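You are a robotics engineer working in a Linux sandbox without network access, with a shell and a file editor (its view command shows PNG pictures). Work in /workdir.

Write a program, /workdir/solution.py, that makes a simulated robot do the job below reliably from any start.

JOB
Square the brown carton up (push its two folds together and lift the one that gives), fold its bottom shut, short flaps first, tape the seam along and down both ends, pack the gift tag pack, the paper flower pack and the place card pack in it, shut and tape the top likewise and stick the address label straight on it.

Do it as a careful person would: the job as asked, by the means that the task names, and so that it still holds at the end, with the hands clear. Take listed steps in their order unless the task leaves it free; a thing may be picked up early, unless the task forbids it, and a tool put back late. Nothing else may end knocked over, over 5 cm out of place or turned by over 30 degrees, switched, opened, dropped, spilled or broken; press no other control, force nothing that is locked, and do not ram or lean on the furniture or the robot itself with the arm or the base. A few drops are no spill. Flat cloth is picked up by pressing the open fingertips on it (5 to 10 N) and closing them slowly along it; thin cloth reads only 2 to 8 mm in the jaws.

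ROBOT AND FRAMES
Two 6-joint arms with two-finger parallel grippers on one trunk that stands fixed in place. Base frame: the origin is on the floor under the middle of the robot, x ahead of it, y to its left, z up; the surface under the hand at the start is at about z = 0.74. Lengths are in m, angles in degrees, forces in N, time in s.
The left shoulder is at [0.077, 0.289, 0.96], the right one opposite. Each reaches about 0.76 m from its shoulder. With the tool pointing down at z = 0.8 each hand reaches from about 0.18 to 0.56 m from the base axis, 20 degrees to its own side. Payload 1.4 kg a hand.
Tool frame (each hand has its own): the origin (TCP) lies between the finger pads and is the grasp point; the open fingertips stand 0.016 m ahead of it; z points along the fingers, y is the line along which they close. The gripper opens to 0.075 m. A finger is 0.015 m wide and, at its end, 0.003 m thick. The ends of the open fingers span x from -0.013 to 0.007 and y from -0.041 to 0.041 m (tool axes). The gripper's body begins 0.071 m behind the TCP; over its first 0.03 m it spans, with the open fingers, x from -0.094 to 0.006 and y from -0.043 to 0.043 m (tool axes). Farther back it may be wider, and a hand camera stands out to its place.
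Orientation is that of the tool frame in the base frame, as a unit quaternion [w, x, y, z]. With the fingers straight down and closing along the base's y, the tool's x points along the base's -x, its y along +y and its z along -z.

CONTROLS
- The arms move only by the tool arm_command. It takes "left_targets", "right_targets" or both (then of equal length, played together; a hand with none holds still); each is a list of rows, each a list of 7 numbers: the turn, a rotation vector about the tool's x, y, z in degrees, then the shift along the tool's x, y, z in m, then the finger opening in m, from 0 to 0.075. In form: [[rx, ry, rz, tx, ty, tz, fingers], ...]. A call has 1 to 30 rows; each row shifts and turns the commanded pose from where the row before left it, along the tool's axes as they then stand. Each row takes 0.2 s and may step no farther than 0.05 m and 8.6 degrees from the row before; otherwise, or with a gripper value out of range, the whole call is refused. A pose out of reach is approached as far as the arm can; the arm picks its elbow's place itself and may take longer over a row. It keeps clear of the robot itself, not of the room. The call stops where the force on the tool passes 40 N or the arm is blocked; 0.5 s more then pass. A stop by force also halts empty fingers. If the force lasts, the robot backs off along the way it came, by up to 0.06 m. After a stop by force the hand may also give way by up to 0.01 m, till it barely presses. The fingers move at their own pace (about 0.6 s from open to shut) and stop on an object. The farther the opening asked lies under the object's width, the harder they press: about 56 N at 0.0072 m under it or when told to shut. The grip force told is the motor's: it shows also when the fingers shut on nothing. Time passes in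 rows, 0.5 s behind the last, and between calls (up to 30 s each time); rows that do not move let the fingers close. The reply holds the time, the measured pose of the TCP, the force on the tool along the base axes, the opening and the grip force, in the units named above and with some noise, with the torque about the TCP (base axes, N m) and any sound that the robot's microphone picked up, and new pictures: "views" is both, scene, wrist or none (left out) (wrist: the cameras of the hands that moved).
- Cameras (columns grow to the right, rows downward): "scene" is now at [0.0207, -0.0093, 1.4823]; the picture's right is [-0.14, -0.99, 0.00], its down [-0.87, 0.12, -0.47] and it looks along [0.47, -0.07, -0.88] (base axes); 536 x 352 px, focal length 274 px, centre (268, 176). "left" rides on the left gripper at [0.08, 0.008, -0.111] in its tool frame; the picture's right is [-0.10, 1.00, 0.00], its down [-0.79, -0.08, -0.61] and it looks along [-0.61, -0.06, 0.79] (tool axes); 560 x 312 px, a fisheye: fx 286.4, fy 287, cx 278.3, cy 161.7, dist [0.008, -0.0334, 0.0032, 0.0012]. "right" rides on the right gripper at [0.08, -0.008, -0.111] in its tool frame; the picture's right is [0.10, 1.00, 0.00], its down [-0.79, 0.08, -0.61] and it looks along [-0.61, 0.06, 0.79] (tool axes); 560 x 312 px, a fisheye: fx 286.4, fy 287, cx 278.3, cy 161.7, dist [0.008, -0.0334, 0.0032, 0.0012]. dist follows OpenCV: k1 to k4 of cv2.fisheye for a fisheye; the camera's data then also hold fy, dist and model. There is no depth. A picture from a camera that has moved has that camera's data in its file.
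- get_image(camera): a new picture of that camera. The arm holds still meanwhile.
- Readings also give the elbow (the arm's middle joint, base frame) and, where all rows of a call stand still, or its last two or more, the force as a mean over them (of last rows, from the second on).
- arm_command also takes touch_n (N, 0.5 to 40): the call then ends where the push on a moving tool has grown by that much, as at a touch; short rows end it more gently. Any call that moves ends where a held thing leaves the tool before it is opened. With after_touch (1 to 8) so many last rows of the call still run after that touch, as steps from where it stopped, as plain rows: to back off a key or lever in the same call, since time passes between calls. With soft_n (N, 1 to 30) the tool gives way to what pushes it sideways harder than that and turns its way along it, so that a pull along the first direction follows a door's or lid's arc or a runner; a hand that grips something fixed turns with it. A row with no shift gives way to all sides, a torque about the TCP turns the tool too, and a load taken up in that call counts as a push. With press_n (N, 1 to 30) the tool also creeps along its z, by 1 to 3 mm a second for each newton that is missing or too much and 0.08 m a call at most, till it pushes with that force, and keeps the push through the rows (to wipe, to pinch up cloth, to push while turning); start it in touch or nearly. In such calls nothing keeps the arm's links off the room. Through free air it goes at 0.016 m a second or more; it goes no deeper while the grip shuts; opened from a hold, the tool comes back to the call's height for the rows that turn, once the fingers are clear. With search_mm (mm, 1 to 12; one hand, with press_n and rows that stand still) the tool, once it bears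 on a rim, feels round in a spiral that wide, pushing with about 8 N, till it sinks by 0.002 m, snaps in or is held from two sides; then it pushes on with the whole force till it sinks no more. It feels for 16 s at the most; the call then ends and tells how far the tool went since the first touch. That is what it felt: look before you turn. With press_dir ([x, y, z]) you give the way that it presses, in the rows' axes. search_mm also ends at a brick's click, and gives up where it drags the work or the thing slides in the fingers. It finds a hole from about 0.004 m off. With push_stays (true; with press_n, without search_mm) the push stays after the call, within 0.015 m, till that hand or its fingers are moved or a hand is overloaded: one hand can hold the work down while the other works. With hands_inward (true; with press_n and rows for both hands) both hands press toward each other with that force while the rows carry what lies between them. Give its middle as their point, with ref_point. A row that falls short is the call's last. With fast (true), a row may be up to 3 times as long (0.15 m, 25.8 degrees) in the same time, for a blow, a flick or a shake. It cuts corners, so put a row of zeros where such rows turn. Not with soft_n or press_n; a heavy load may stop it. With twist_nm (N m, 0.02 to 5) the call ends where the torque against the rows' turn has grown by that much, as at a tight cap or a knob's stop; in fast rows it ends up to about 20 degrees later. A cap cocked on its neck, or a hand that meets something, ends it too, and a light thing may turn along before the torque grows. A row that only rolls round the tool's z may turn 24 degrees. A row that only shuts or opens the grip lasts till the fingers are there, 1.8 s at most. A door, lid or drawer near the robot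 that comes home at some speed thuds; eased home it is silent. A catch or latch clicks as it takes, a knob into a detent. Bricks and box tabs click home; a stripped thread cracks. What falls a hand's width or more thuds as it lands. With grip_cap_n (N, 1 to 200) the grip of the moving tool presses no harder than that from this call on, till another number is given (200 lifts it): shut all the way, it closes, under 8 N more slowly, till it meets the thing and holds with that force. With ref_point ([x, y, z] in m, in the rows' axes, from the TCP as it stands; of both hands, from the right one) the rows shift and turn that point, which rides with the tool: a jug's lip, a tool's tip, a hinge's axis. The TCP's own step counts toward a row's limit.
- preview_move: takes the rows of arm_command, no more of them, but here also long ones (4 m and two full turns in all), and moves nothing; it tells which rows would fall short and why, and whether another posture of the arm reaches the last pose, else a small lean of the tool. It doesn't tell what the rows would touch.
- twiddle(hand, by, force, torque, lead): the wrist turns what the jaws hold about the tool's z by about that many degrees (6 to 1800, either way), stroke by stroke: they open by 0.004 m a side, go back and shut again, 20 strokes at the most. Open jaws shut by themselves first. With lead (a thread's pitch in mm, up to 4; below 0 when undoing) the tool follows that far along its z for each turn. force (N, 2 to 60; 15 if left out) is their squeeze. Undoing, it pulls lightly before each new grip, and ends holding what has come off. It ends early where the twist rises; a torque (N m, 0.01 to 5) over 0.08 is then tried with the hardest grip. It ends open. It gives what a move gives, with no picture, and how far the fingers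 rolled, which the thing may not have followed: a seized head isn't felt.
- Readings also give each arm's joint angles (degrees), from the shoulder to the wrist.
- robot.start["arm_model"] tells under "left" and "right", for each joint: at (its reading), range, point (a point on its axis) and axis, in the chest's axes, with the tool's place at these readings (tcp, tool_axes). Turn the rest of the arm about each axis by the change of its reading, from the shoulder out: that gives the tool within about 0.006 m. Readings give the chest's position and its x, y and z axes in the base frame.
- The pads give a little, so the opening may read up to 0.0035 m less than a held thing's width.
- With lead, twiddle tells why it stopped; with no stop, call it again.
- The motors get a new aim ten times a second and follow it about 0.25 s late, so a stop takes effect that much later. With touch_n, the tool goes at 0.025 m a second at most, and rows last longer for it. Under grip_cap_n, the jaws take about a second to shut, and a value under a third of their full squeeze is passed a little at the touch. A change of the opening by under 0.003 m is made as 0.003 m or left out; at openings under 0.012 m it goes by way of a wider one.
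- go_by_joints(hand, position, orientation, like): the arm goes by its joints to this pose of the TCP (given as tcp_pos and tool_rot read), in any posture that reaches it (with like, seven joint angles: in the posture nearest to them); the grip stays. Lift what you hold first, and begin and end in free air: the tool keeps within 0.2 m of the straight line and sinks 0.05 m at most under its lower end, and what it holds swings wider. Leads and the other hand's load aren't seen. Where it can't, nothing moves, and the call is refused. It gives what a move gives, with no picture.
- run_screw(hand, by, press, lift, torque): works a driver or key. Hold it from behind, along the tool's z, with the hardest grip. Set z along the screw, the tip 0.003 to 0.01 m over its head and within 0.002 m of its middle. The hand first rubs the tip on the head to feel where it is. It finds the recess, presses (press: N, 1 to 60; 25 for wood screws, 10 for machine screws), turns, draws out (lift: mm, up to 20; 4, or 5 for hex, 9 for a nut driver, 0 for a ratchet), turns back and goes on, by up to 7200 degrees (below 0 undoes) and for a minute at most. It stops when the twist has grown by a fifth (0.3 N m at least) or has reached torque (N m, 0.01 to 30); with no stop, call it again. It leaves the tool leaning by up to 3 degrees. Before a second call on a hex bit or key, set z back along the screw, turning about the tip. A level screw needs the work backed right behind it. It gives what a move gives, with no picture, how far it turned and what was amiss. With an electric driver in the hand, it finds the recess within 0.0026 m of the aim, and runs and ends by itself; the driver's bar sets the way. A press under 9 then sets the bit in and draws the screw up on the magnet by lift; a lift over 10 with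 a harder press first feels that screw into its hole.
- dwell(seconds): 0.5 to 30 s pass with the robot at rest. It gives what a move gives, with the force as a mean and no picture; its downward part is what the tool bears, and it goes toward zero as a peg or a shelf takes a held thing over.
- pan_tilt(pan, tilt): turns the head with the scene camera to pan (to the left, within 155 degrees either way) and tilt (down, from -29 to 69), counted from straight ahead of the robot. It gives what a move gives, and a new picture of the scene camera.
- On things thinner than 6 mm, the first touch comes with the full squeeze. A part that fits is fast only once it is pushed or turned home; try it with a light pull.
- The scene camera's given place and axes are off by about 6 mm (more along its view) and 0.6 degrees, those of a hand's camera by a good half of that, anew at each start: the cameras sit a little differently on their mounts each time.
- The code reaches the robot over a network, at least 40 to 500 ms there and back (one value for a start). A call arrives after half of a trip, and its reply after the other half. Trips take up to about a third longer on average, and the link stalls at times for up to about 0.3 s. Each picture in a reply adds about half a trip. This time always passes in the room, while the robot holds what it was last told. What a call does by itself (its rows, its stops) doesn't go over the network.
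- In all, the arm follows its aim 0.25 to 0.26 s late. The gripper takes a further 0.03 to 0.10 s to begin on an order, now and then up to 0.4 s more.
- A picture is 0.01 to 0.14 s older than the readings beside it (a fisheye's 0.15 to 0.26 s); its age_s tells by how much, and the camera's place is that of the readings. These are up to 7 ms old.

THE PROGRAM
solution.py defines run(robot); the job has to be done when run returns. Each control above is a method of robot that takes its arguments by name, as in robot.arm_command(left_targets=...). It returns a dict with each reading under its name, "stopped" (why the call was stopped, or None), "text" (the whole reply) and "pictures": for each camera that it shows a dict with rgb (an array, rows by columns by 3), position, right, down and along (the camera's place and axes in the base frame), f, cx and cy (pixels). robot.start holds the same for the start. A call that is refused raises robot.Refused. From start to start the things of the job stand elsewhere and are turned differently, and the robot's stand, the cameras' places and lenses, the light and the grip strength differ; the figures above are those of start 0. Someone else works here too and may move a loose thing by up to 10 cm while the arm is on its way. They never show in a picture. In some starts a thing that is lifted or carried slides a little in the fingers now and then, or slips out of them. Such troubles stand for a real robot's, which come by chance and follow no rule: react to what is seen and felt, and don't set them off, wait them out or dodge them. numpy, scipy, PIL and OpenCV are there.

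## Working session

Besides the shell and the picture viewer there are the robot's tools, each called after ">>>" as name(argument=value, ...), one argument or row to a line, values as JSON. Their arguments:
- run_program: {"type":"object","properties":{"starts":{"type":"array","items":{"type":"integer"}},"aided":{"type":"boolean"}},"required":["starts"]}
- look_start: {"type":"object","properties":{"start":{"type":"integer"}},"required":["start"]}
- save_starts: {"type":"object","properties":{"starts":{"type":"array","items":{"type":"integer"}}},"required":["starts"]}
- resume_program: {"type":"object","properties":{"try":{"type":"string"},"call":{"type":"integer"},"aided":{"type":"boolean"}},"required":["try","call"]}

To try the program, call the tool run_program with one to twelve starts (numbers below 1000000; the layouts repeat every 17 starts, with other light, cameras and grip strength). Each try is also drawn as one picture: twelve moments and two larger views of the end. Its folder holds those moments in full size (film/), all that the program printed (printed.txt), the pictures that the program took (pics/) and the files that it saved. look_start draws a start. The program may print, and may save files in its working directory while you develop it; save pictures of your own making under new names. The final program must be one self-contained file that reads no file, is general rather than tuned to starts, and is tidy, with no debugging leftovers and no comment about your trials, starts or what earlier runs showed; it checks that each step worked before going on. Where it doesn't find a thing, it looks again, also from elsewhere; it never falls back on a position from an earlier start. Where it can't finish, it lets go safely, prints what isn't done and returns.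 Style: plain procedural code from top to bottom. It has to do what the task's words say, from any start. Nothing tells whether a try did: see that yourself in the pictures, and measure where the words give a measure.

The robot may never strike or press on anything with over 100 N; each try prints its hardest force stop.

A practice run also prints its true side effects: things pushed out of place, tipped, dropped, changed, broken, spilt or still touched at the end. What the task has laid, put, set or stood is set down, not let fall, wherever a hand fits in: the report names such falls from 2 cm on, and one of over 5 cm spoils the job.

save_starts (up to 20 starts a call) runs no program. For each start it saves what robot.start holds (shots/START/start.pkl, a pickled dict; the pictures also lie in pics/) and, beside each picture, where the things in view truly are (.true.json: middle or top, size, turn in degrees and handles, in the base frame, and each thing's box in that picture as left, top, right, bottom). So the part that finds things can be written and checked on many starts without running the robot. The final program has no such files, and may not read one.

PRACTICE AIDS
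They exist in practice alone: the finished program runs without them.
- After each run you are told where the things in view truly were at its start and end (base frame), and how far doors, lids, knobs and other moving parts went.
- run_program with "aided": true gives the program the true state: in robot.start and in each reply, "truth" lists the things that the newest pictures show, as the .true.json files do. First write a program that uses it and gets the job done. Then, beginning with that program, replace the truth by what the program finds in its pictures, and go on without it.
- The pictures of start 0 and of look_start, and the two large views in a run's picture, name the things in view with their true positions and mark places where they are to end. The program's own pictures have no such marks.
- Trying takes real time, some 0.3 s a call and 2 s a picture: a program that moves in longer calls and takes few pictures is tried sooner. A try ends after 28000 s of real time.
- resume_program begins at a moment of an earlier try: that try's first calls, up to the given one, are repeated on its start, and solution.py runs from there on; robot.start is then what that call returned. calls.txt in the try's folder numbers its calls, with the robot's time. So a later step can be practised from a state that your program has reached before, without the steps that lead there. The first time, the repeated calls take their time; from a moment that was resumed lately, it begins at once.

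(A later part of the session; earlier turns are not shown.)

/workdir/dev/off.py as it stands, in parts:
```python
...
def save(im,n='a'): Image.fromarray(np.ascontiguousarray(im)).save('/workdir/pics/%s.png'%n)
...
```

```bash
cd /workdir; cat src/j_pack.py
```

```text
# ---------------------------------------------------------------- packing

FLOOR = 0.008
# Per pack: its place across the carton, its turn, how far the hand leans away from the wall, and the height that it lies on.
# All of them stay near the middle, where the short flaps pass over them.
BERTHS = {'gift tag pack': (0.036, 90, 16, FLOOR),
          'paper flower pack': (-0.025, 90, -6, FLOOR),
          'place card pack': (-0.022, 0, 0, FLOOR + 0.034)}


def pack_goal(name, v, up=0.0):
    """The right hand's goal at a pack; v is where the pack lies, turned as the hand is."""
    return flat(v, TABLE + PACKS[name][1][2] - 0.003 + up), rot(Z, v[2]) @ DOWN, []


def lifted(name, v):
    """The right hand's goal with a pack above its place; it is drawn toward the robot, so that the arm does not stretch."""
    return pack_goal(name, v - X * 0.015, 0.05)


def best_grip(name, v):
    """How well the right hand takes a pack at a place, and with which turn against it."""
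    return max((ease('right', pack_goal(name, v + (0, 0, half), 0.012), 0.07, [name]), half) for half in (0, 180))


def slide(name):
    """Slides a pack under the left fingertips to where the right hand can take it."""
    def worth(to):
        corners = np.vstack([placed(SHAPES[name], start + (to - start) * t)[0][1] for t in np.linspace(0.2, 1, 9)])
        room = min(outside(corners, box).min() for other in ROOM if other != name for box in ROOM[other])
        return min(12, best_grip(name, to)[0]) + 400 * min(0, room - 0.012) - 15 * np.linalg.norm(to - start)

    def handiness(R):
        eases = [ease('left', tip(flat(v, z), R), opening, [name])
                 for v, z, opening in ((over, 0.85, 0.075), (start, 0.78, 0.02), (to, 0.78, 0.02))]
        return min(15, *eases) - 10 * abs(R[0, 2]) + 15 * R[1, 2]
    start, top = WHERE[name], TABLE + PACKS[name][1][2]
    over = start + X * max(0, 0.24 - start[0])
    nearest = max(0.26, S['table edge'] + 0.018)
    to = max((vec(x, y, start[2]) for x in np.arange(nearest, 0.47, 0.02) for y in np.arange(-0.08, 0.15, 0.01)), key=worth)
    R = max((rot(X, -aside) @ rot(Y, -lean) @ rot(Z, heading) @ DOWN
             for aside in (0, 18, 35) for lean in range(-36, 25, 12) for heading in range(-180, 180, 30)), key=handiness)
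    travel(right=AWAY['right'])
    if reach_over('left', name, tip(flat(over, top + 0.075), R)):
        fingers('left', 0.02)
        drag('left', R, flat(WHERE[name], top), flat(to, top))
        note(name, to)
    travel(left=AWAY['left'])


def holds_pack():
    return 0.04 < gap('right') < 0.064


def take_pack(name, half):
    """Tells whether the right hand has taken the pack up."""
    def goal(up):
        return pack_goal(name, WHERE[name] + (0, 0, half), up)
    travel(left=AWAY['left'])
    if not reach_over('right', name, goal(0.08)):
        return False
    go(right=[goal(0.035), goal(0.008), goal(0)], grip=0.072, step=0.02)
    fingers('right', 0.0, hold=4, squeeze=8)
    if not holds_pack():
        fingers('right', 0.075)
        go(right=[goal(0.035)], step=0.02)
        return False
    S['held']['right'] = name
    del ROOM[name]
    go(right=[lifted(name, WHERE[name] + (0, 0, half))], step=0.02)
    return True


def set_back(name):
    """Sets the pack in the right hand down where it was taken from."""
    v = WHERE[name] + (0, 0, best_grip(name, WHERE[name])[1])
    travel(right=lifted(name, v))
    go(right=[pack_goal(name, v, 0.01), pack_goal(name, v)], step=0.014)
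    let_go('right', 0.072)
    note(name, WHERE[name])
    go(right=[pack_goal(name, v, 0.025), lifted(name, v)])


def in_berth(name, up, part=1.0, lean=1.0):
    """The right hand's goal at a pack's place in the carton, or with a part of its way from the middle and of its lean."""
    (rim, W), (x, heading, angle, level) = carton(), BERTHS[name]
    z = TABLE + level + (PACKS[name][1][2] - 0.003) * cos(angle * lean) + 0.028 * sin(abs(angle * lean)) + up
    return flat(rim + W @ X * x * (part if heading else 1), z), W @ rot(Y, -angle * lean) @ rot(Z, -heading) @ DOWN, []


def over_carton(name):
    (rim, W), (x, heading, _, _) = carton(), BERTHS[name]
    return flat(rim + W @ X * (0 if heading else x), TABLE + 0.173 + PACKS[name][1][2]), W @ rot(Y, -15) @ rot(Z, -heading) @ DOWN, []


def put_in(name):
    """Sets the pack in the right hand down in the carton."""
    level = BERTHS[name][3]
    travel(right=over_carton(name))
    go(right=[in_berth(name, 0.075 - level, 0.3, 0.7), in_berth(name, 0.012)], step=0.025)
    go(right=[in_berth(name, 0)], step=0.008)
    print('set %.0f' % (1000 * (pose('right')[0] - in_berth(name, 0)[0])[2]), end=' ')  #dev
    if not holds_pack():
        raise Trouble('the %s has left the fingers' % name)
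    del WHERE[name]
    let_go('right', 0.066)
    p, R, _ = in_berth(name, 0)
    go(right=[(p - 0.031 * R[:, 2], R, []), in_berth(name, 0.08 - level, 0.3, 0.7), over_carton(name)], step=0.025)


def in_carton(v):
    return outside(flat(v, 0.79), ROOM['carton'][0]) < 0


def find_slipped(name):
    """Looks for a pack that has left the fingers: in the carton, where it may stay, and then on the table."""
    v, sure = sight(model_of(name, BERTHS[name][3]), look_from('right', over_carton(name)), WHERE['carton'][:3], 0.08, every_turn(name))
    if not (sure and in_carton(v)):
        find_again(name)
        v = WHERE[name]
    if in_carton(v):
        del WHERE[name]
        ROOM.pop(name, None)


def pack(name):
    if name in WHERE and name not in ROOM:
        find_slipped(name)
    for needed in (2, 2, -1, -4, -7, -7, -7, -7):
        if name not in WHERE:
            return
        well, half = best_grip(name, WHERE[name])
        if well < needed:
            slide(name)
        elif take_pack(name, half):
            put_in(name)
            packed(name)  #dev
    raise Trouble('the %s cannot be taken' % name)


# ---------------------------------------------------------------- the label

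def pinching(heading, slope):
    """The left hand's axes when it holds the label by one end, and that points toward a heading."""
    return rot(Z, heading) @ rot(Y, slope) @ rot(Z, S['skew']) @ frame(X, Y)


def at_feeder(back, up=0.0):
    v = WHERE['feeder']
    return tip(flat(v, 0.815 + up) - rot(Z, v[2]) @ X * (0.068 + back), pinching(v[2], 30))


def white_share(pics, middle, axes, half):
    """How much of a level patch the pictures show white."""
    points = middle + (np.stack(np.meshgrid(*[np.linspace(-1, 1, 9)] * 2, [0]), -1).reshape(-1, 3) * (*half, 0)) @ axes.T
    return max(np.mean(sample(colour_map(pic, 'white'), project(pic, points)) > 0) for pic in pics)


def take_label():
    for _ in range(4):
        for S['skew'] in (0, -10, -20, -30):
            if leeway(ik('left', *at_feeder(0)[:2])) > 12:
                break
        views = viewpoints('left', flat(WHERE['feeder'], 0.81), 0.2, 0.28, 40)
        view = views[np.linalg.norm(views - ik('left', *at_feeder(0.05, 0.03)[:2]), axis=1).argmin()]
        if reach_over('left', 'feeder', (*fk('left', view), [])):
            travel(grip=0.03, left=at_feeder(0.052, 0.03))
            go(left=[at_feeder(0)], step=0.015)
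            fingers('left', 0.0)
            S['held']['left'] = 'label'
            go(left=[at_feeder(0.02, 0.01), at_feeder(0.05, 0.04)], step=0.01)
            go(left=[at_feeder(0.06, 0.09)], step=0.02)
            return
    raise Trouble('the label cannot be taken')


def label_back():
    travel(left=at_feeder(0.03, 0.05))
    go(left=[at_feeder(0, 0.02), at_feeder(0, 0.003)], step=0.01)
    let_go('left', 0.02)
    go(left=[at_feeder(0.052, 0.03)], step=0.015)


def label_shows():
    pics = watch()
    rim, W = carton()
    print('label %.2f' % white_share(pics, rim + W @ vec(-0.031, 0, 0.003), W, (0.022, 0.04)), end=' ')  #dev
    return white_share(pics, rim + W @ vec(-0.031, 0, 0.003), W, (0.022, 0.04)) > 0.4


def stick_label():
    """Lays the label on the near half of the top, its free end first, and presses it on."""
    def holder(y, up):
        rim, W = carton()
        return tip(rim + W @ vec(-0.031, y, 0.004 + up), pinching(WHERE['carton'][2] - 90, 20))

    def presser(y, up, down=0.0):
        rim, W = carton()
        return tip(rim + W @ vec(-0.031, y, 0.004 + up), W @ rot(X, 8) @ rot(Z, -90) @ DOWN, -Z * down)

    def dabs(*places):
        go(right=[goal for y in places for goal in (presser(y, 0.008), presser(y, 0, 1), presser(y, 0, 9), presser(y, 0.008))], step=0.012)
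    if not S['held']['left'] and not label_shows():
        take_label()
    approach(lambda h: presser(-0.1, 0.05), grip=0.036, hands=['right'])
    laying = S['held']['left']
    if laying:
        travel(left=holder(0.03, 0.075))
        feeder = rot(Z, WHERE['feeder'][2])
        if white_share([look('scene')], flat(WHERE['feeder'], 0.815) - feeder @ X * 0.022, feeder, (0.025, 0.02)) > 0.4:
            let_go('left', 0.03)
            raise Trouble('the label has stayed on the feeder')
        go(left=[holder(0.03, 0.032), holder(0.0335, 0.016), holder(0.035, 0.006)], step=0.008)
    go(right=[presser(-0.04, 0.025)], step=0.02)
    S['held']['left'] = None
    dabs(-0.04, -0.02)
    go(right=[presser(0, 0.008), presser(0, 0, 1), presser(0, 0, 6), presser(0, 0, 11)], step=0.012)
    if laying:
        fingers('left', 0.012)
        go(left=[holder(0.065, 0.006), holder(0.1, 0.03), holder(0.17, 0.06)], step=0.01)
    go(right=[presser(0, 0.008)], step=0.012)
    dabs(0.02, 0.04)
    go(right=[presser(0.02, 0.06)], step=0.02)
    if not label_shows():
        raise Trouble('the label does not show on the carton')
```

View /workdir/runs/103_start206/film.png

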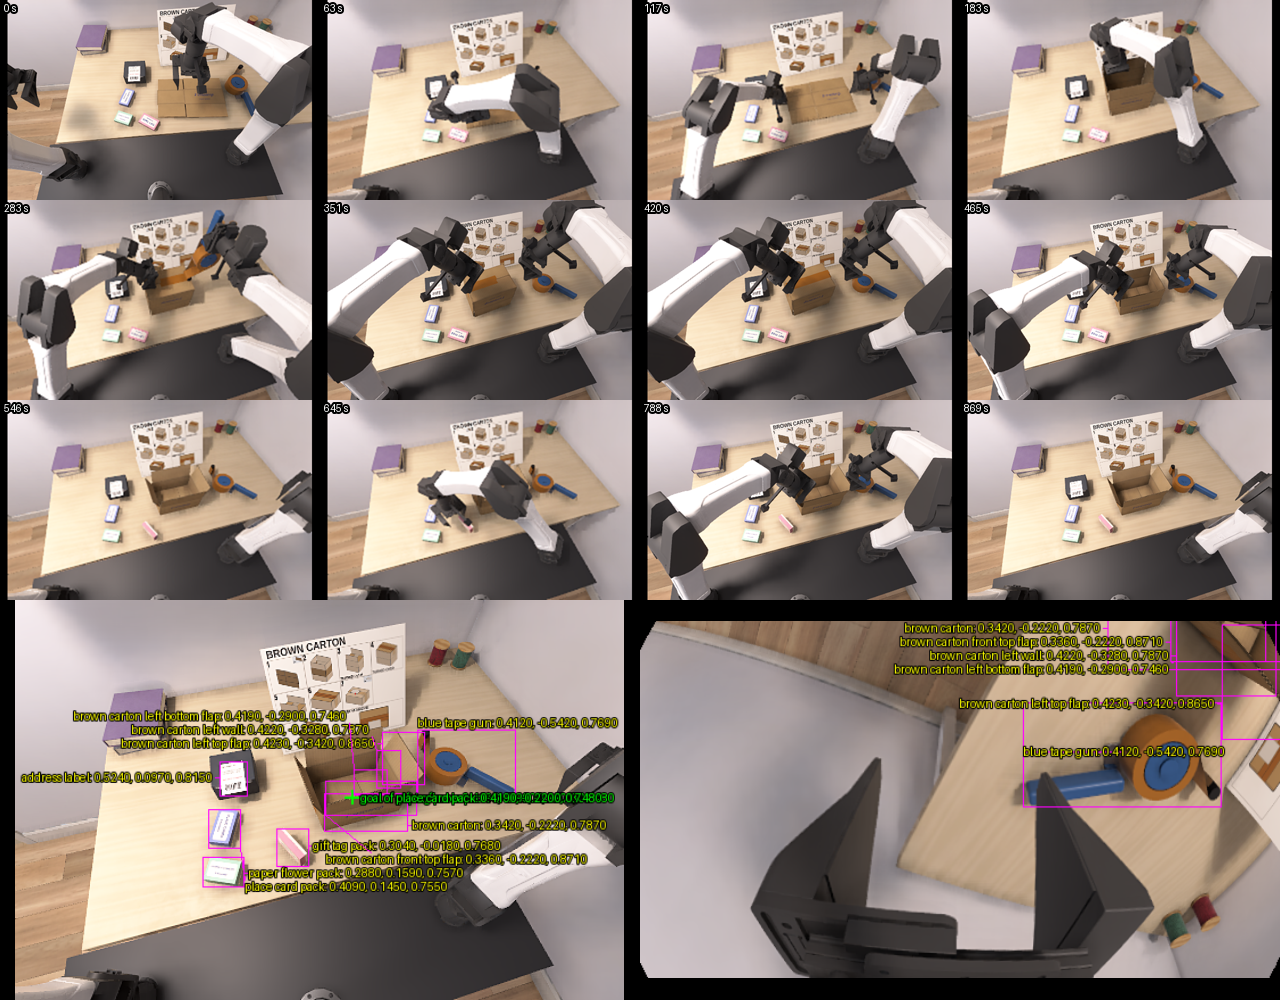

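```bash
cd /workdir; ls runs/103_start206/pics/*.png | sed 's/.*\///' | tail -90 | tr '\n' ' '; wc -l runs/103_start206/calls.txt; tail -130 runs/103_start206/calls.txt | cut -c1-150
```

```text
136_scene.png 137_left.png 138_right.png 140_scene.png 147_scene.png 148_left.png 149_right.png 151_scene.png 155_right.png 180_scene.png 181_left.png 182_right.png 184_scene.png 189_scene.png 190_left.png 191_right.png 193_scene.png 198_scene.png 199_left.png 200_right.png 202_scene.png 207_scene.png 208_left.png 209_right.png 211_scene.png 216_scene.png 217_left.png 218_right.png 220_scene.png 224_right.png 248_scene.png 249_left.png 250_right.png 252_scene.png 258_scene.png 259_left.png 260_right.png 263_scene.png 271_scene.png 272_left.png 273_right.png 275_scene.png 279_scene.png 280_left.png 281_right.png 283_scene.png 287_scene.png 288_left.png 289_right.png 293_right.png 302_right.png 306_right.png 310_left.png 316_left.png 321_left.png 332_right.png 336_right.png 344_scene.png 345_left.png 346_right.png 350_right.png 354_left.png 360_right.png 364_left.png 369_right.png 373_right.png 378_right.png 382_right.png 389_scene.png 390_left.png 391_right.png 395_right.png 399_left.png 404_right.png 409_right.png 413_right.png 417_right.png 421_right.png 425_right.png 433_scene.png 434_left.png 435_right.png 439_right.png 443_left.png 448_right.png 453_right.png 457_right.png 461_right.png 465_right.png 469_right.png 440 runs/103_start206/calls.txt
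311 599.2 s arm_command
312 601.0 s arm_command
313 606.0 s arm_command
314 610.4 s arm_command
315 610.4 s get_image
316 610.5 s get_image
317 610.6 s get_image
318 615.9 s arm_command
319 621.2 s arm_command
320 622.0 s arm_command
321 622.1 s get_image
322 628.8 s arm_command
323 632.8 s arm_command
324 633.6 s arm_command
325 633.6 s get_image
326 637.7 s arm_command
327 638.5 s arm_command
328 645.1 s arm_command
329 645.9 s arm_command
330 645.9 s get_image
331 653.9 s arm_command
332 657.8 s arm_command
333 658.6 s arm_command
334 658.7 s get_image
335 662.8 s arm_command
336 663.6 s arm_command
337 670.5 s arm_command
338 671.2 s arm_command
339 671.3 s get_image
340 672.2 s arm_command
341 676.7 s arm_command
342 677.5 s arm_command
343 677.5 s get_image
344 678.5 s arm_command
345 682.7 s arm_command
346 683.5 s arm_command
347 683.6 s get_image
348 684.5 s arm_command
349 689.4 s arm_command
350 690.2 s arm_command
351 690.3 s get_image
352 692.6 s arm_command
353 693.8 s arm_command
354 695.0 s arm_command
355 696.8 s arm_command
356 701.9 s arm_command
357 706.3 s arm_command
358 706.3 s get_image
359 706.5 s get_image
360 706.5 s get_image
361 711.9 s arm_command
362 717.1 s arm_command
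363 717.9 s arm_command
364 718.0 s get_image
365 725.3 s arm_command
366 729.3 s arm_command
367 730.1 s arm_command
368 730.1 s get_image
369 734.2 s arm_command
370 735.0 s arm_command
371 741.8 s arm_command
372 742.6 s arm_command
373 742.7 s get_image
374 743.6 s arm_command
375 747.9 s arm_command
376 748.7 s arm_command
377 748.9 s get_image
378 749.8 s arm_command
379 754.2 s arm_command
380 755.0 s arm_command
381 755.1 s get_image
382 756.0 s arm_command
383 760.1 s arm_command
384 760.9 s arm_command
385 760.9 s get_image
386 761.8 s arm_command
387 766.2 s arm_command
388 767.0 s arm_command
389 767.1 s get_image
390 768.0 s arm_command
391 772.4 s arm_command
392 773.3 s arm_command
393 773.4 s get_image
394 775.7 s arm_command
395 776.8 s arm_command
396 778.0 s arm_command
397 779.8 s arm_command
398 783.4 s arm_command
399 787.8 s arm_command
400 787.8 s get_image
401 787.9 s get_image
402 788.0 s get_image
403 793.4 s arm_command
404 799.1 s arm_command
405 799.9 s arm_command
406 800.0 s get_image
407 807.6 s arm_command
408 811.6 s arm_command
409 812.4 s arm_command
410 812.4 s get_image
411 816.5 s arm_command
412 817.3 s arm_command
413 824.8 s arm_command
414 825.6 s arm_command
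415 825.6 s get_image
416 826.5 s arm_command
417 831.2 s arm_command
418 832.0 s arm_command
419 832.1 s get_image
420 833.0 s arm_command
421 837.7 s arm_command
422 838.5 s arm_command
423 838.5 s get_image
424 839.4 s arm_command
425 844.1 s arm_command
426 844.9 s arm_command
427 844.9 s get_image
428 845.8 s arm_command
429 850.5 s arm_command
430 851.2 s arm_command
431 851.3 s get_image
432 852.2 s arm_command
433 856.6 s arm_command
434 857.4 s arm_command
435 857.5 s get_image
436 859.8 s arm_command
437 861.0 s arm_command
438 862.1 s arm_command
439 863.9 s arm_command
440 868.9 s arm_command
```

```bash
cd /workdir; sed -n 245,312p runs/103_start206/calls.txt | tr '\n' ';'; python3 - <<'E'
from PIL import Image, ImageDraw
names=['283_scene','287_scene','293_right','302_right','306_right','310_left','316_left','321_left','332_right','336_right','344_scene','350_right']
M=Image.new('RGB',(560*3,352*4))
for k,n in enumerate(names):
    im=Image.open('runs/103_start206/pics/%s.png'%n).convert('RGB'); d=ImageDraw.Draw(im); d.text((3,3),n,fill=(255,255,0))
    M.paste(im,((k%3)*560,(k//3)*352))
M.save('pics/a.png')
E
```

```text
245 465.1 s arm_command;246 465.1 s get_image;247 465.2 s get_image;248 465.3 s get_image;249 470.4 s arm_command;250 470.5 s get_image;251 475.6 s arm_command;252 477.6 s arm_command;253 480.0 s arm_command;254 480.1 s get_image;255 480.2 s get_image;256 480.3 s get_image;257 482.3 s arm_command;258 482.3 s get_image;259 487.6 s arm_command;260 489.6 s arm_command;261 491.2 s arm_command;262 491.3 s get_image;263 491.4 s get_image;264 491.5 s get_image;265 496.1 s arm_command;266 501.4 s arm_command;267 502.2 s arm_command;268 502.2 s get_image;269 504.1 s arm_command;270 509.9 s arm_command;271 511.5 s arm_command;272 512.5 s arm_command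;273 513.2 s arm_command;274 517.5 s arm_command;275 518.2 s arm_command;276 518.3 s get_image;277 519.3 s arm_command;278 523.9 s arm_command;279 524.7 s arm_command;280 524.8 s get_image;281 532.4 s arm_command;282 538.6 s arm_command;283 539.4 s arm_command;284 539.4 s get_image;285 545.7 s arm_command;286 547.0 s arm_command;287 554.5 s arm_command;288 555.3 s arm_command;289 555.4 s get_image;290 562.9 s arm_command;291 564.2 s arm_command;292 568.0 s arm_command;293 568.8 s arm_command;294 568.9 s get_image;295 570.6 s arm_command;296 572.0 s arm_command;297 573.8 s arm_command;298 575.1 s arm_command;299 576.5 s arm_command;300 580.3 s arm_command;301 581.1 s arm_command;302 588.1 s arm_command;303 588.8 s arm_command;304 588.9 s get_image;305 589.8 s arm_command;306 593.7 s arm_command;307 594.5 s arm_command;308 594.5 s get_image;309 596.8 s arm_command;310 598.0 s arm_command;311 599.2 s arm_command;312 601.0 s arm_command;
```

View /workdir/pics/a.png

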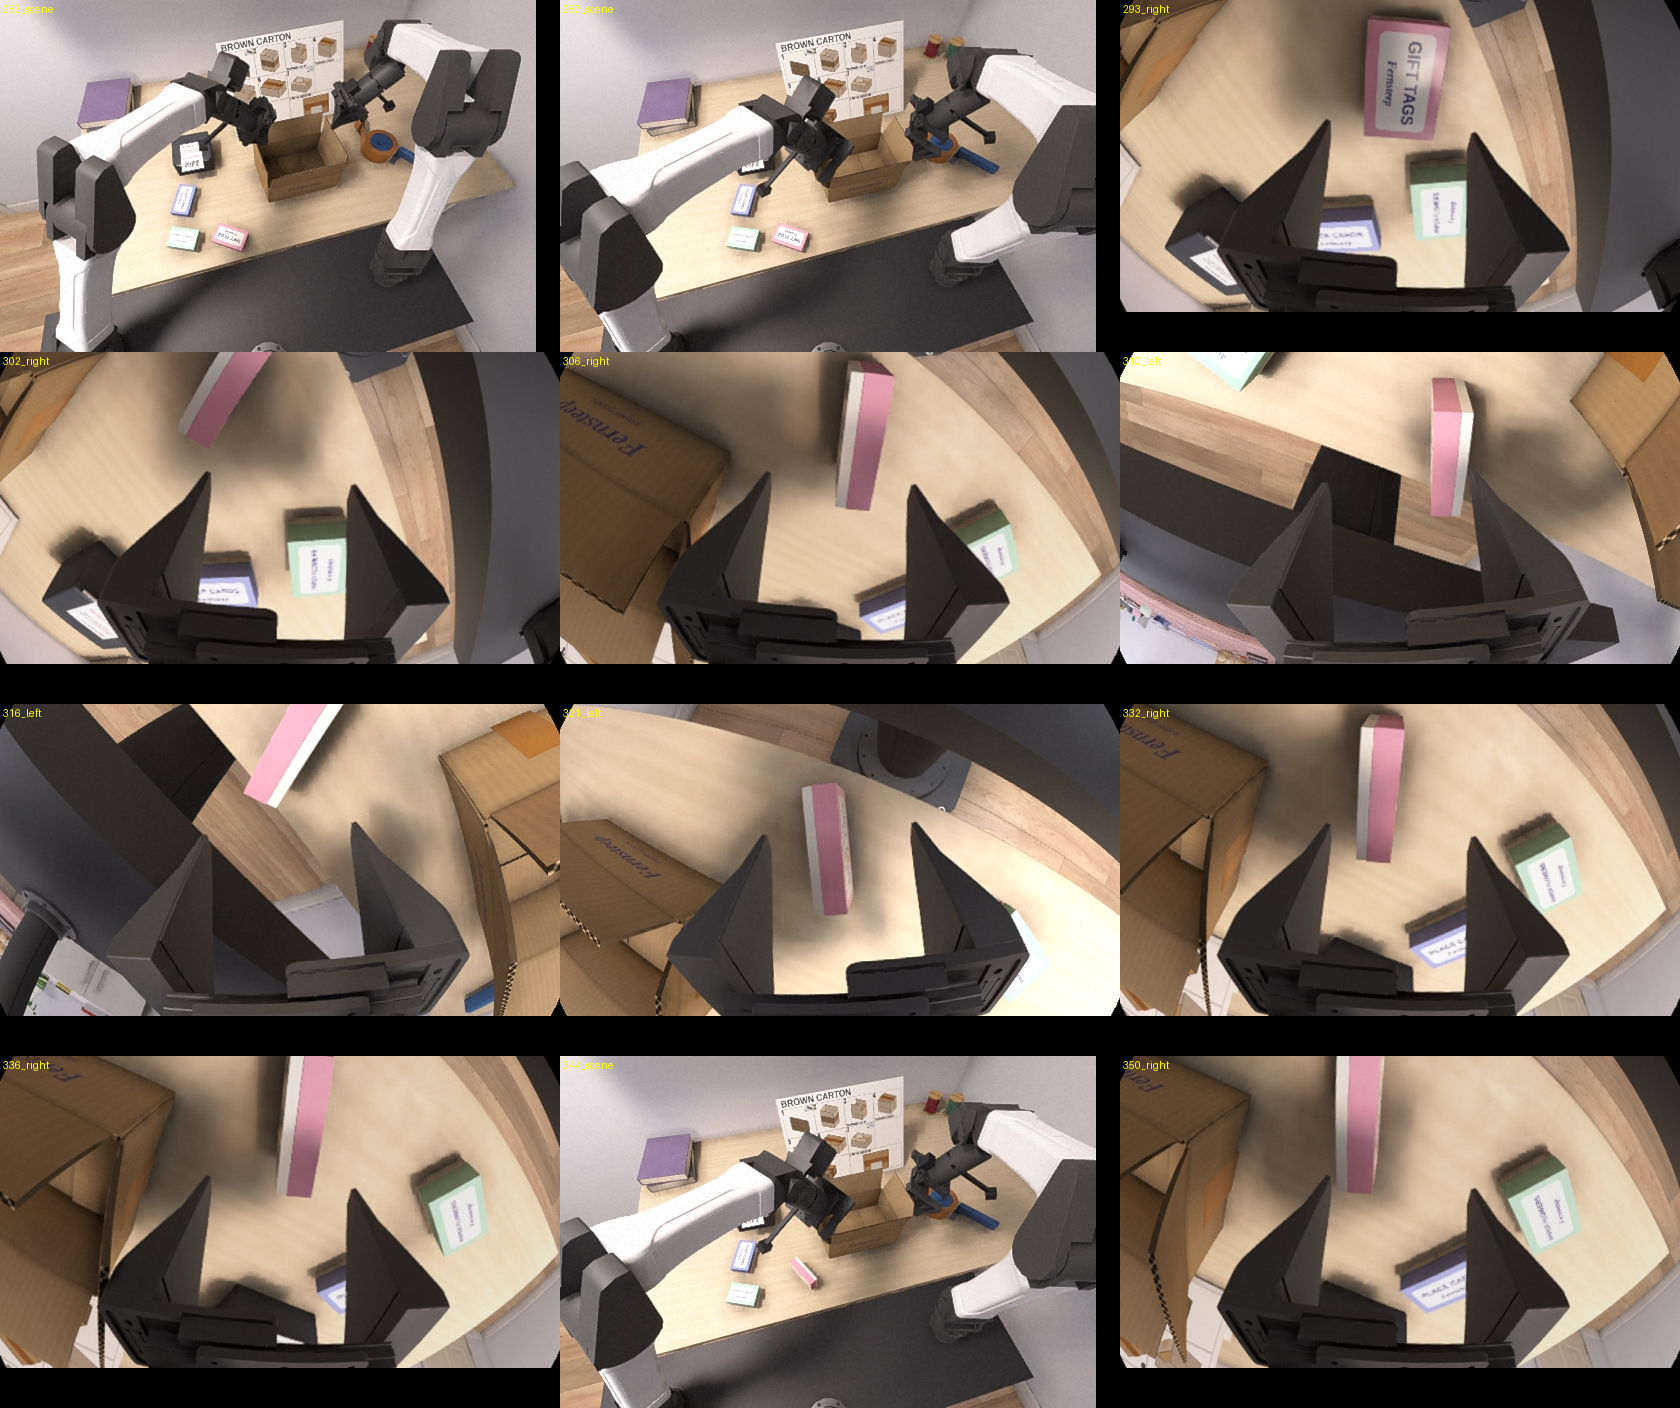

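```bash
cd /workdir; cat src/e_things.py src/f_survey.py
```

```text
# ---------------------------------------------------------------- the things

PACKS = {'gift tag pack': ('pink', vec(0.092, 0.056, 0.024)),
         'paper flower pack': ('green', vec(0.08, 0.056, 0.034)),
         'place card pack': ('blue', vec(0.096, 0.054, 0.03))}
GUN_HEIGHT = 0.769
# The gun's frame begins at its roller. Its place on the table is that of its middle, which is in line with the handle.
HANDLE, ROLL, GUN_MIDDLE = vec(-0.195, 0.033, -0.007), vec(-0.108, 0.0575, 0), vec(-0.108, 0.033, 0)
GUN_PLATE = np.array([(x, y, z) for z in (-0.028, -0.026)
                      for x, y in ((-0.183, 0.019), (0, -0.008), (0, 0.004), (-0.082, 0.074), (-0.183, 0.074))])
GUN_BODY = [('navy', block(vec(-0.235, 0.033, 0), vec(0.12, 0.024, 0.032))), (None, disc(NOTHING, 0.0125, 0.05)),
            ('orange', block(vec(-0.038, 0.06, 0), vec(0.085, 0.001, 0.05), rot(Z, -48))), ('orange', disc(ROLL, 0.055, 0.05))]
# Per stance: the gun's axes, the point that counts as its place, and the height of that.
GUN_STANCES = {'flat': (np.eye(3), GUN_MIDDLE, GUN_HEIGHT),
               'upturned': (rot(X, 180), GUN_MIDDLE, GUN_HEIGHT),
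               'on its heel': (rot(Y, -21) @ rot(X, -90), ROLL, TABLE + 0.055),
               'on its nose': (rot(Y, 46) @ rot(X, -90), ROLL, TABLE + 0.055)}
SHAPES = {name: [(colour, block(Z * (TABLE + size[2] / 2), size)), (None, block(Z * (TABLE + size[2]), size * (0.84, 0.76, 0.01)))]
          for name, (colour, size) in PACKS.items()}
SHAPES['feeder'] = [('black', block(vec(0, 0, 0.777), vec(0.118, 0.12, 0.074))),
                    ('white', block(vec(-0.033, 0, 0.815), vec(0.1, 0.064, 0.0005)))]
SHAPES['flat carton'] = [('brown', block(vec(0, y, z), vec(*size), rot(X, slope))) for y, z, size, slope in (
    (0.075, 0.742, (0.243, 0.214, 0.003), 0), (0.075, 0.742, (0.091, 0.222, 0.004), 0), (0.11, 0.7475, (0.237, 0.146, 0.003), -2),
    (0.11, 0.7475, (0.091, 0.152, 0.004), -2), (-0.11, 0.7465, (0.237, 0.146, 0.003), 0), (-0.075, 0.7505, (0.243, 0.214, 0.003), 0),
    (-0.075, 0.7495, (0.091, 0.222, 0.006), 0))]
USUAL_AREA = {'flat carton': (0.42, -0.2, 0), 'gun': (0.47, -0.47, 0), 'feeder': (0.5, 0.05, 0), **dict.fromkeys(PACKS, (0.38, 0.05, 0))}
LOAD_BALLS = {'label': [(0, 0, z, 0.035) for z in (0.035, 0.075)],
              **dict.fromkeys(PACKS, [(x, 0, 0.012, 0.028) for x in (-0.025, 0, 0.025)])}
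AWAY = {h: (vec(0.15, SIDE[h] * 0.54, 1.0), rot(Z, SIDE[h] * 70) @ DOWN, []) for h in HANDS}


def placed(parts, v, up=0.0):
    return [(colour, corners @ rot(Z, v[2]).T + flat(v, up)) for colour, corners in parts]


def gun_parts(stance, view=Z):
    """The gun's parts in a stance, the hindmost first when it is seen from that direction."""
    axes, middle, height = GUN_STANCES[stance]
    side = math.copysign(1, view @ axes[:, 2])
    parts = GUN_BODY + [('navy', disc(ROLL + Z * 0.025 * side, 0.037, 0.002))]
    parts = [(None, GUN_PLATE)] + parts if side > 0 else parts + [('grey' if stance == 'upturned' else None, GUN_PLATE)]
    return [(colour, (corners - middle) @ axes.T + Z * height) for colour, corners in parts]


def shape(name):
    return gun_parts(S['gun stance']) if name == 'gun' else SHAPES[name]


def model_of(name, up=0.0):
    return lambda v: placed(shape(name), v, up)


def note(name, v, parts=None):
    """Keeps where a thing is, and the room that it takes."""
    WHERE[name] = np.array(v, float)
    W = rot(Z, v[2])
    ROOM[name] = [(flat(v) + W @ (c.min(0) + c.max(0)) / 2, W, np.ptp(c, axis=0) / 2) for _, c in parts or shape(name)]


def sight(model, pic, guess, reach, turns, least=0.15):
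    """Where a picture shows a model near a guess, and how surely; 0 if it does not show it."""
    v, match = search(pic, model, vec(*guess), reach, turns)
    if np.linalg.norm(v[:2] - guess[:2]) > 0.04:
        v, _ = search(pic, model, np.r_[v[:2], guess[2]], 0.03, turns)
        v, match = search(pic, model, v, 0.02, (-12, -6, 0, 6, 12))
    v, share = fit([pic], model, v, (0.01, 0.01, 6), (5, 4, 3, 3))
    S['seen'] = ('thing', round(float(match), 2), round(share, 2))  #dev
    return v, (match + share) * (match >= 0.2 and share >= least)


def locate(name, pic, guess, reach, turns):
    """Finds a thing near a guess and notes it. Tells whether it was there."""
    v, sure = sight(model_of(name), pic, guess, reach, turns)
    if sure:
        note(name, v)
    return sure > 0


def every_turn(name):
    span, step = {'flat carton': (90, 7.5), 'gun': (180, 7.5), 'feeder': (180, 15)}.get(name, (90, 15))
    return np.arange(-span, span, step)


def survey(pic):
    """Finds the things on the table."""
    for name, middle in USUAL_AREA.items():
        locate(name, pic, middle, 0.35, every_turn(name))


# ---------------------------------------------------------------- getting to know the room and the robot's errors

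CAMERA = vec(0.08, 0, -0.111)
HEAD = (-15, 60)


def viewpoints(h, target, near, far, lean=55):
    """Sets of joint angles, clear of everything, from which the hand's camera has the target in view."""
    azimuth, tilt, distance, roll = np.random.default_rng(0).uniform((0, 0, near, 0), (360, lean, far, 360), (4000, 4)).T
    sights = rot(Z, azimuth) @ rot(Y, tilt) @ rot(Z, roll) @ DOWN
    tools = sights @ rot(Y, 22)
    q = [ik(h, p, R) for p, R in zip(target - sights[:, :, 2] * distance[:, None] - tools @ CAMERA, tools)]
    q = np.array([angles for angles in q if leeway(angles) > 6] + [JOINT_LOW])
    q = q[:-1][((room_gap(h, q) > 0.05) & (arm_gap({h: q, OTHER[h]: joints(OTHER[h])}) > 0.07))[:-1]]
    if len(q) == 0:
        raise Trouble('no place for the hand to look from')
    return q


def varied(q, start, count):
    """Some of these postures, as unlike each other as can be, in an order that makes short ways."""
    weights, chosen, order = (1.5, 1.5, 1, 1, 1, 0.6), [q[0]], [start]
    while len(chosen) < min(count, len(q)):
        chosen.append(q[np.linalg.norm((q[:, None] - np.array(chosen)) * weights, axis=2).min(1).argmax()])
    while chosen:
        order.append(chosen.pop(int(np.argmin([np.linalg.norm(order[-1] - angles) for angles in chosen]))))
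    return order[1:]


def look_from(h, goal):
    travel(grip=0.075, **{h: goal})
    fingers(h, 0.075, hold=0)
    return look(h)


def look_round(h, target, count):
    """Pictures of a target with the hand's camera, from several sides."""
    for q in varied(viewpoints(h, target, 0.3, 0.42), joints(h), count):
        yield look_from(h, (*fk(h, q), []))


def look_along(h, target, way):
    """A near picture of a target with the hand's camera, taken about in that direction."""
    views = viewpoints(h, target, 0.2, 0.36, 70)
    p, R = fk(h, views)
    sights = target - p - R @ CAMERA
    distances = np.linalg.norm(sights, axis=1)
    best = np.argmax(sights @ way / distances - distances - 0.002 * np.linalg.norm(views - joints(h), axis=1))
    return look_from(h, (p[best], R[best], []))


def turn_head(pan, tilt):
    return develop('scene', call('pan_tilt', pan=pan, tilt=tilt))


def carton_edges(pic, guess, least):
    """Points on the flat carton's outline, in its own frame, with the normals and pixels of their edges in the picture."""
    def model(v):
        return placed([(colour, (c - Z * TABLE) @ turn(vec(*v[4:], 0)).T + Z * (TABLE + v[3])) for colour, c in SHAPES['flat carton']], v)
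    v, _ = search(pic, model, np.r_[guess, 0, 0, 0], 0.07, (-12, -8, -4, 0, 4, 8, 12))
    v, share = fit([pic], model, v, (0.02, 0.02, 4, 0.025, 5, 5), (24, 16, 12, 8, 5, 3, 3))
    weights, normals, pixels, _ = outline(pic, model(v), 3)
    good = np.abs(misses(pic, model(v), (weights, normals, pixels))) < (1.5 if share > least else 0)
    return weights[good] @ np.vstack([c for _, c in SHAPES['flat carton']]), normals[good], pixels[good]


def solve_errors(pics):
    """The errors of the arms and of the cameras' mounts that make all pictures of the flat carton agree.

    Where the hands begin, their readings are taken to be right within a few millimetres."""
    first = {h: joints(h, S['robot'].start) for h in HANDS}
    usual = np.r_[[0, 0.8, 0, 0, 0, 0, 0, 0, 0, 0, -0.8] * 2, np.zeros(18), WHERE['flat carton']]
    spread = np.r_[[0.5, 0.6, 0.6, 2.5, 1.3, 3.5, 14, 7, 6, 0.35, 0.6] * 2, [0.25, 0.25, 0.15, 2.2, 2.2, 2.2] * 2,
                   0.45, 0.45, 0.2, 2.5, 2.5, 12, 0.03, 0.03, 3]

    def unpack(x):
        x = usual + x * spread
        return dict(zip(HANDS, x[:22].reshape(2, 11))), dict(zip(HANDS + ('scene',), x[22:40].reshape(3, 6))), x[40:]

    def corrected(errors, mount):
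        return [{**pic, **camera_pose(pic, errors, mount[pic['camera']])} for pic in pics]

    def residuals(x):
        errors, mount, v = unpack(x)
        return np.concatenate([(fk(h, first[h], errors[h])[0] - fk(h, first[h], AS_READ)[0]) / (0.0025, 0.0035, 0.003) for h in HANDS]
                              + [((project(pic, points @ rot(Z, v[2]).T + flat(v)) - pixels) * normals).sum(1)
                                 for pic, (points, normals, pixels) in zip(corrected(errors, mount), edges)])
    x = np.zeros(len(spread))
    for least in (0.55, 0.45, 0.45):
        errors, mount, v = unpack(x)
        edges = [carton_edges(pic, v, least) for pic in corrected(errors, mount)]
        trust = np.repeat([0.015 if pic['camera'] in HANDS else 0.2 for pic in pics], [len(e[0]) for e in edges])
        for scale in (30, 10, 3, 2, 2):
            r = residuals(x)
            J = np.column_stack([residuals(x + d) - r for d in np.eye(len(x)) * 0.01]) * 100
            w = np.r_[np.ones(6), trust / (1 + (r[6:] / scale) ** 2)]
            x -= np.linalg.solve(J.T @ (J * w[:, None]) + np.eye(len(x)), J.T @ (w * r) + x)
        used = [pic['camera'] for pic, e in zip(pics, edges) if len(e[0]) > 40]
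        if len(used) == len(pics):
            break
    S['seen'] = ('calibration', used.count('left'), used.count('right'), round(float(np.median(np.abs(r))), 2))  #dev
    if min(used.count(h) for h in HANDS) < 3 or 'scene' not in used or np.median(np.abs(r)) > 1.3:
        raise Trouble('the pictures of the carton do not agree')
    S['errors'], S['mount'], v = unpack(x)
    note('flat carton', v)
    aim_as_told()


def note_surroundings():
    """The leaflet, other things and a wall stand behind and beside the work; the hands keep out of there."""
    far, edge = max(0.58, WHERE['flat carton'][0] + 0.21), WHERE['feeder'][1] - 0.08
    ROOM['beyond'] = [(vec(far + 0.14, edge - 0.3, 0.835), rot(Y, 23), vec(0.09, 0.3, 0.19)),
                      (vec(WHERE['feeder'][0] + 0.35, 0.3, TABLE), np.eye(3), vec(0.2, 0.3, 0.09)),
                      (vec(0.4, min(-0.77, lying(WHERE['gun'])[0][1] - 0.3) - 0.1, 1), np.eye(3), vec(1, 0.1, 1))]


def look_over():
    """Looks the table over, from several head poses if need be."""
    WHERE.clear()
    ROOM.clear()
    ROOM['beyond'] = [(vec(0.45, 0, TABLE), np.eye(3), vec(0.3, 0.7, 0.08)), (vec(0.4, -0.87, 1), np.eye(3), vec(1, 0.1, 1))]
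    travel(**AWAY)
    locate('flat carton', turn_head(*HEAD), USUAL_AREA['flat carton'], 0.35, every_turn('flat carton'))
    S['colours'].clear()
    survey(develop('scene', S['reply']))
    for head in ((5, 66), (-35, 56), (-15, 48)):
        if len(WHERE) < len(USUAL_AREA):
            survey(turn_head(*head))
            survey(turn_head(*HEAD))
    for name in ('flat carton', 'gun', 'feeder'):
        if name not in WHERE:
            raise Trouble('the %s is not found' % name)
    note_surroundings()


def calibrate():
    """Finds the things, then learns from pictures of the flat carton how far the arms and cameras are off."""
    look_over()
    pics = []
    for h in HANDS:
        pics += look_round(h, flat(WHERE['flat carton'], TABLE), 6 + 2 * S['attempt'])
        travel(**{h: AWAY[h]})
    if has_moved('flat carton', model_of('flat carton')):
        raise Trouble('the flat carton has moved')
    solve_errors(pics + [develop('scene', S['reply'])])
    survey(develop('scene', S['reply']))


def find_again(name, hands=HANDS):
    """Takes the hands out of the way and looks for a thing all over the table: with the head, then with their cameras."""
    guess = WHERE.get(name, USUAL_AREA[name])
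    travel(**{h: AWAY[h] for h in hands})
    if locate(name, look('scene'), guess, 0.35, every_turn(name)):
        return
    found = any(locate(name, turn_head(*head), guess, 0.35, every_turn(name)) for head in ((-40, 56), (10, 64)))
    turn_head(*HEAD)
    for h in hands:
        found = found or any(locate(name, pic, guess, 0.25, every_turn(name)) for pic in look_round(h, flat(guess, TABLE), 4))
        travel(**{h: AWAY[h]})
    if not found:
        raise Trouble('the %s is not found' % name)


def find_packs():
    for name in PACKS:
        if name not in WHERE:
            find_again(name)
    S['table edge'] = min(WHERE['flat carton'][0] - 0.12, *(WHERE[name][0] - 0.035 for name in PACKS))


def reach_over(h, name, hover):
    """Brings a hand over a thing and finds that with the hand's camera. Tells whether it is still about where it was."""
    before, pic, turns = WHERE[name], look_from(h, hover), np.arange(-36, 37, 12)
    v, sure = sight(model_of(name), pic, before, 0.11, turns)
    if name in PACKS:
        # From afar, a pack's length may have been taken for its width.
        crosswise, surer = sight(model_of(name), pic, before + (0, 0, 90), 0.11, turns)
        if surer > sure + 0.3:
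            v, sure = crosswise, surer
    if sure:
        note(name, v)
        return np.all(np.abs(v - before) < (0.025, 0.025, 20))
    find_again(name, [h])
    stayed = np.all(np.abs(WHERE[name] - before) < (0.008, 0.008, 8))
    if stayed:
        travel(**{h: hover})
    return stayed
```

```bash
cd /workdir; python3 - <<'E'
from PIL import Image, ImageDraw
import glob, os, json
import numpy as np
starts=[200,201,202,203,204,205,207,208,209,210,211]
M=Image.new('RGB',(3*560, 6*312))
M=Image.new('RGB',(4*420, 6*234))
k=0
for s in starts:
    for cam in ('left','right'):
        fs=sorted(glob.glob('runs/103_start%d/pics/*_%s.png'%(s,cam)))
        # last picture taken together with a scene picture
        sc=[int(os.path.basename(f).split('_')[0]) for f in sorted(glob.glob('runs/103_start%d/pics/*_scene.png'%s))]
        lf=[int(os.path.basename(f).split('_')[0]) for f in sorted(glob.glob('runs/103_start%d/pics/*_left.png'%s))]
        n=max(n for n in sc if n+1 in lf)
        f='runs/103_start%d/pics/%03d_%s.png'%(s,n+(1 if cam=='left' else 2),cam)
        im=Image.open(f).convert('RGB').resize((420,234),Image.LANCZOS); d=ImageDraw.Draw(im); d.rectangle([0,0,90,12],fill=0); d.text((2,0),'%d %s'%(s,cam),fill=(255,255,0))
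        M.paste(im,((k%4)*420,(k//4)*234)); k+=1
M.save('pics/a.png')
E
```

```text
(no output)
```

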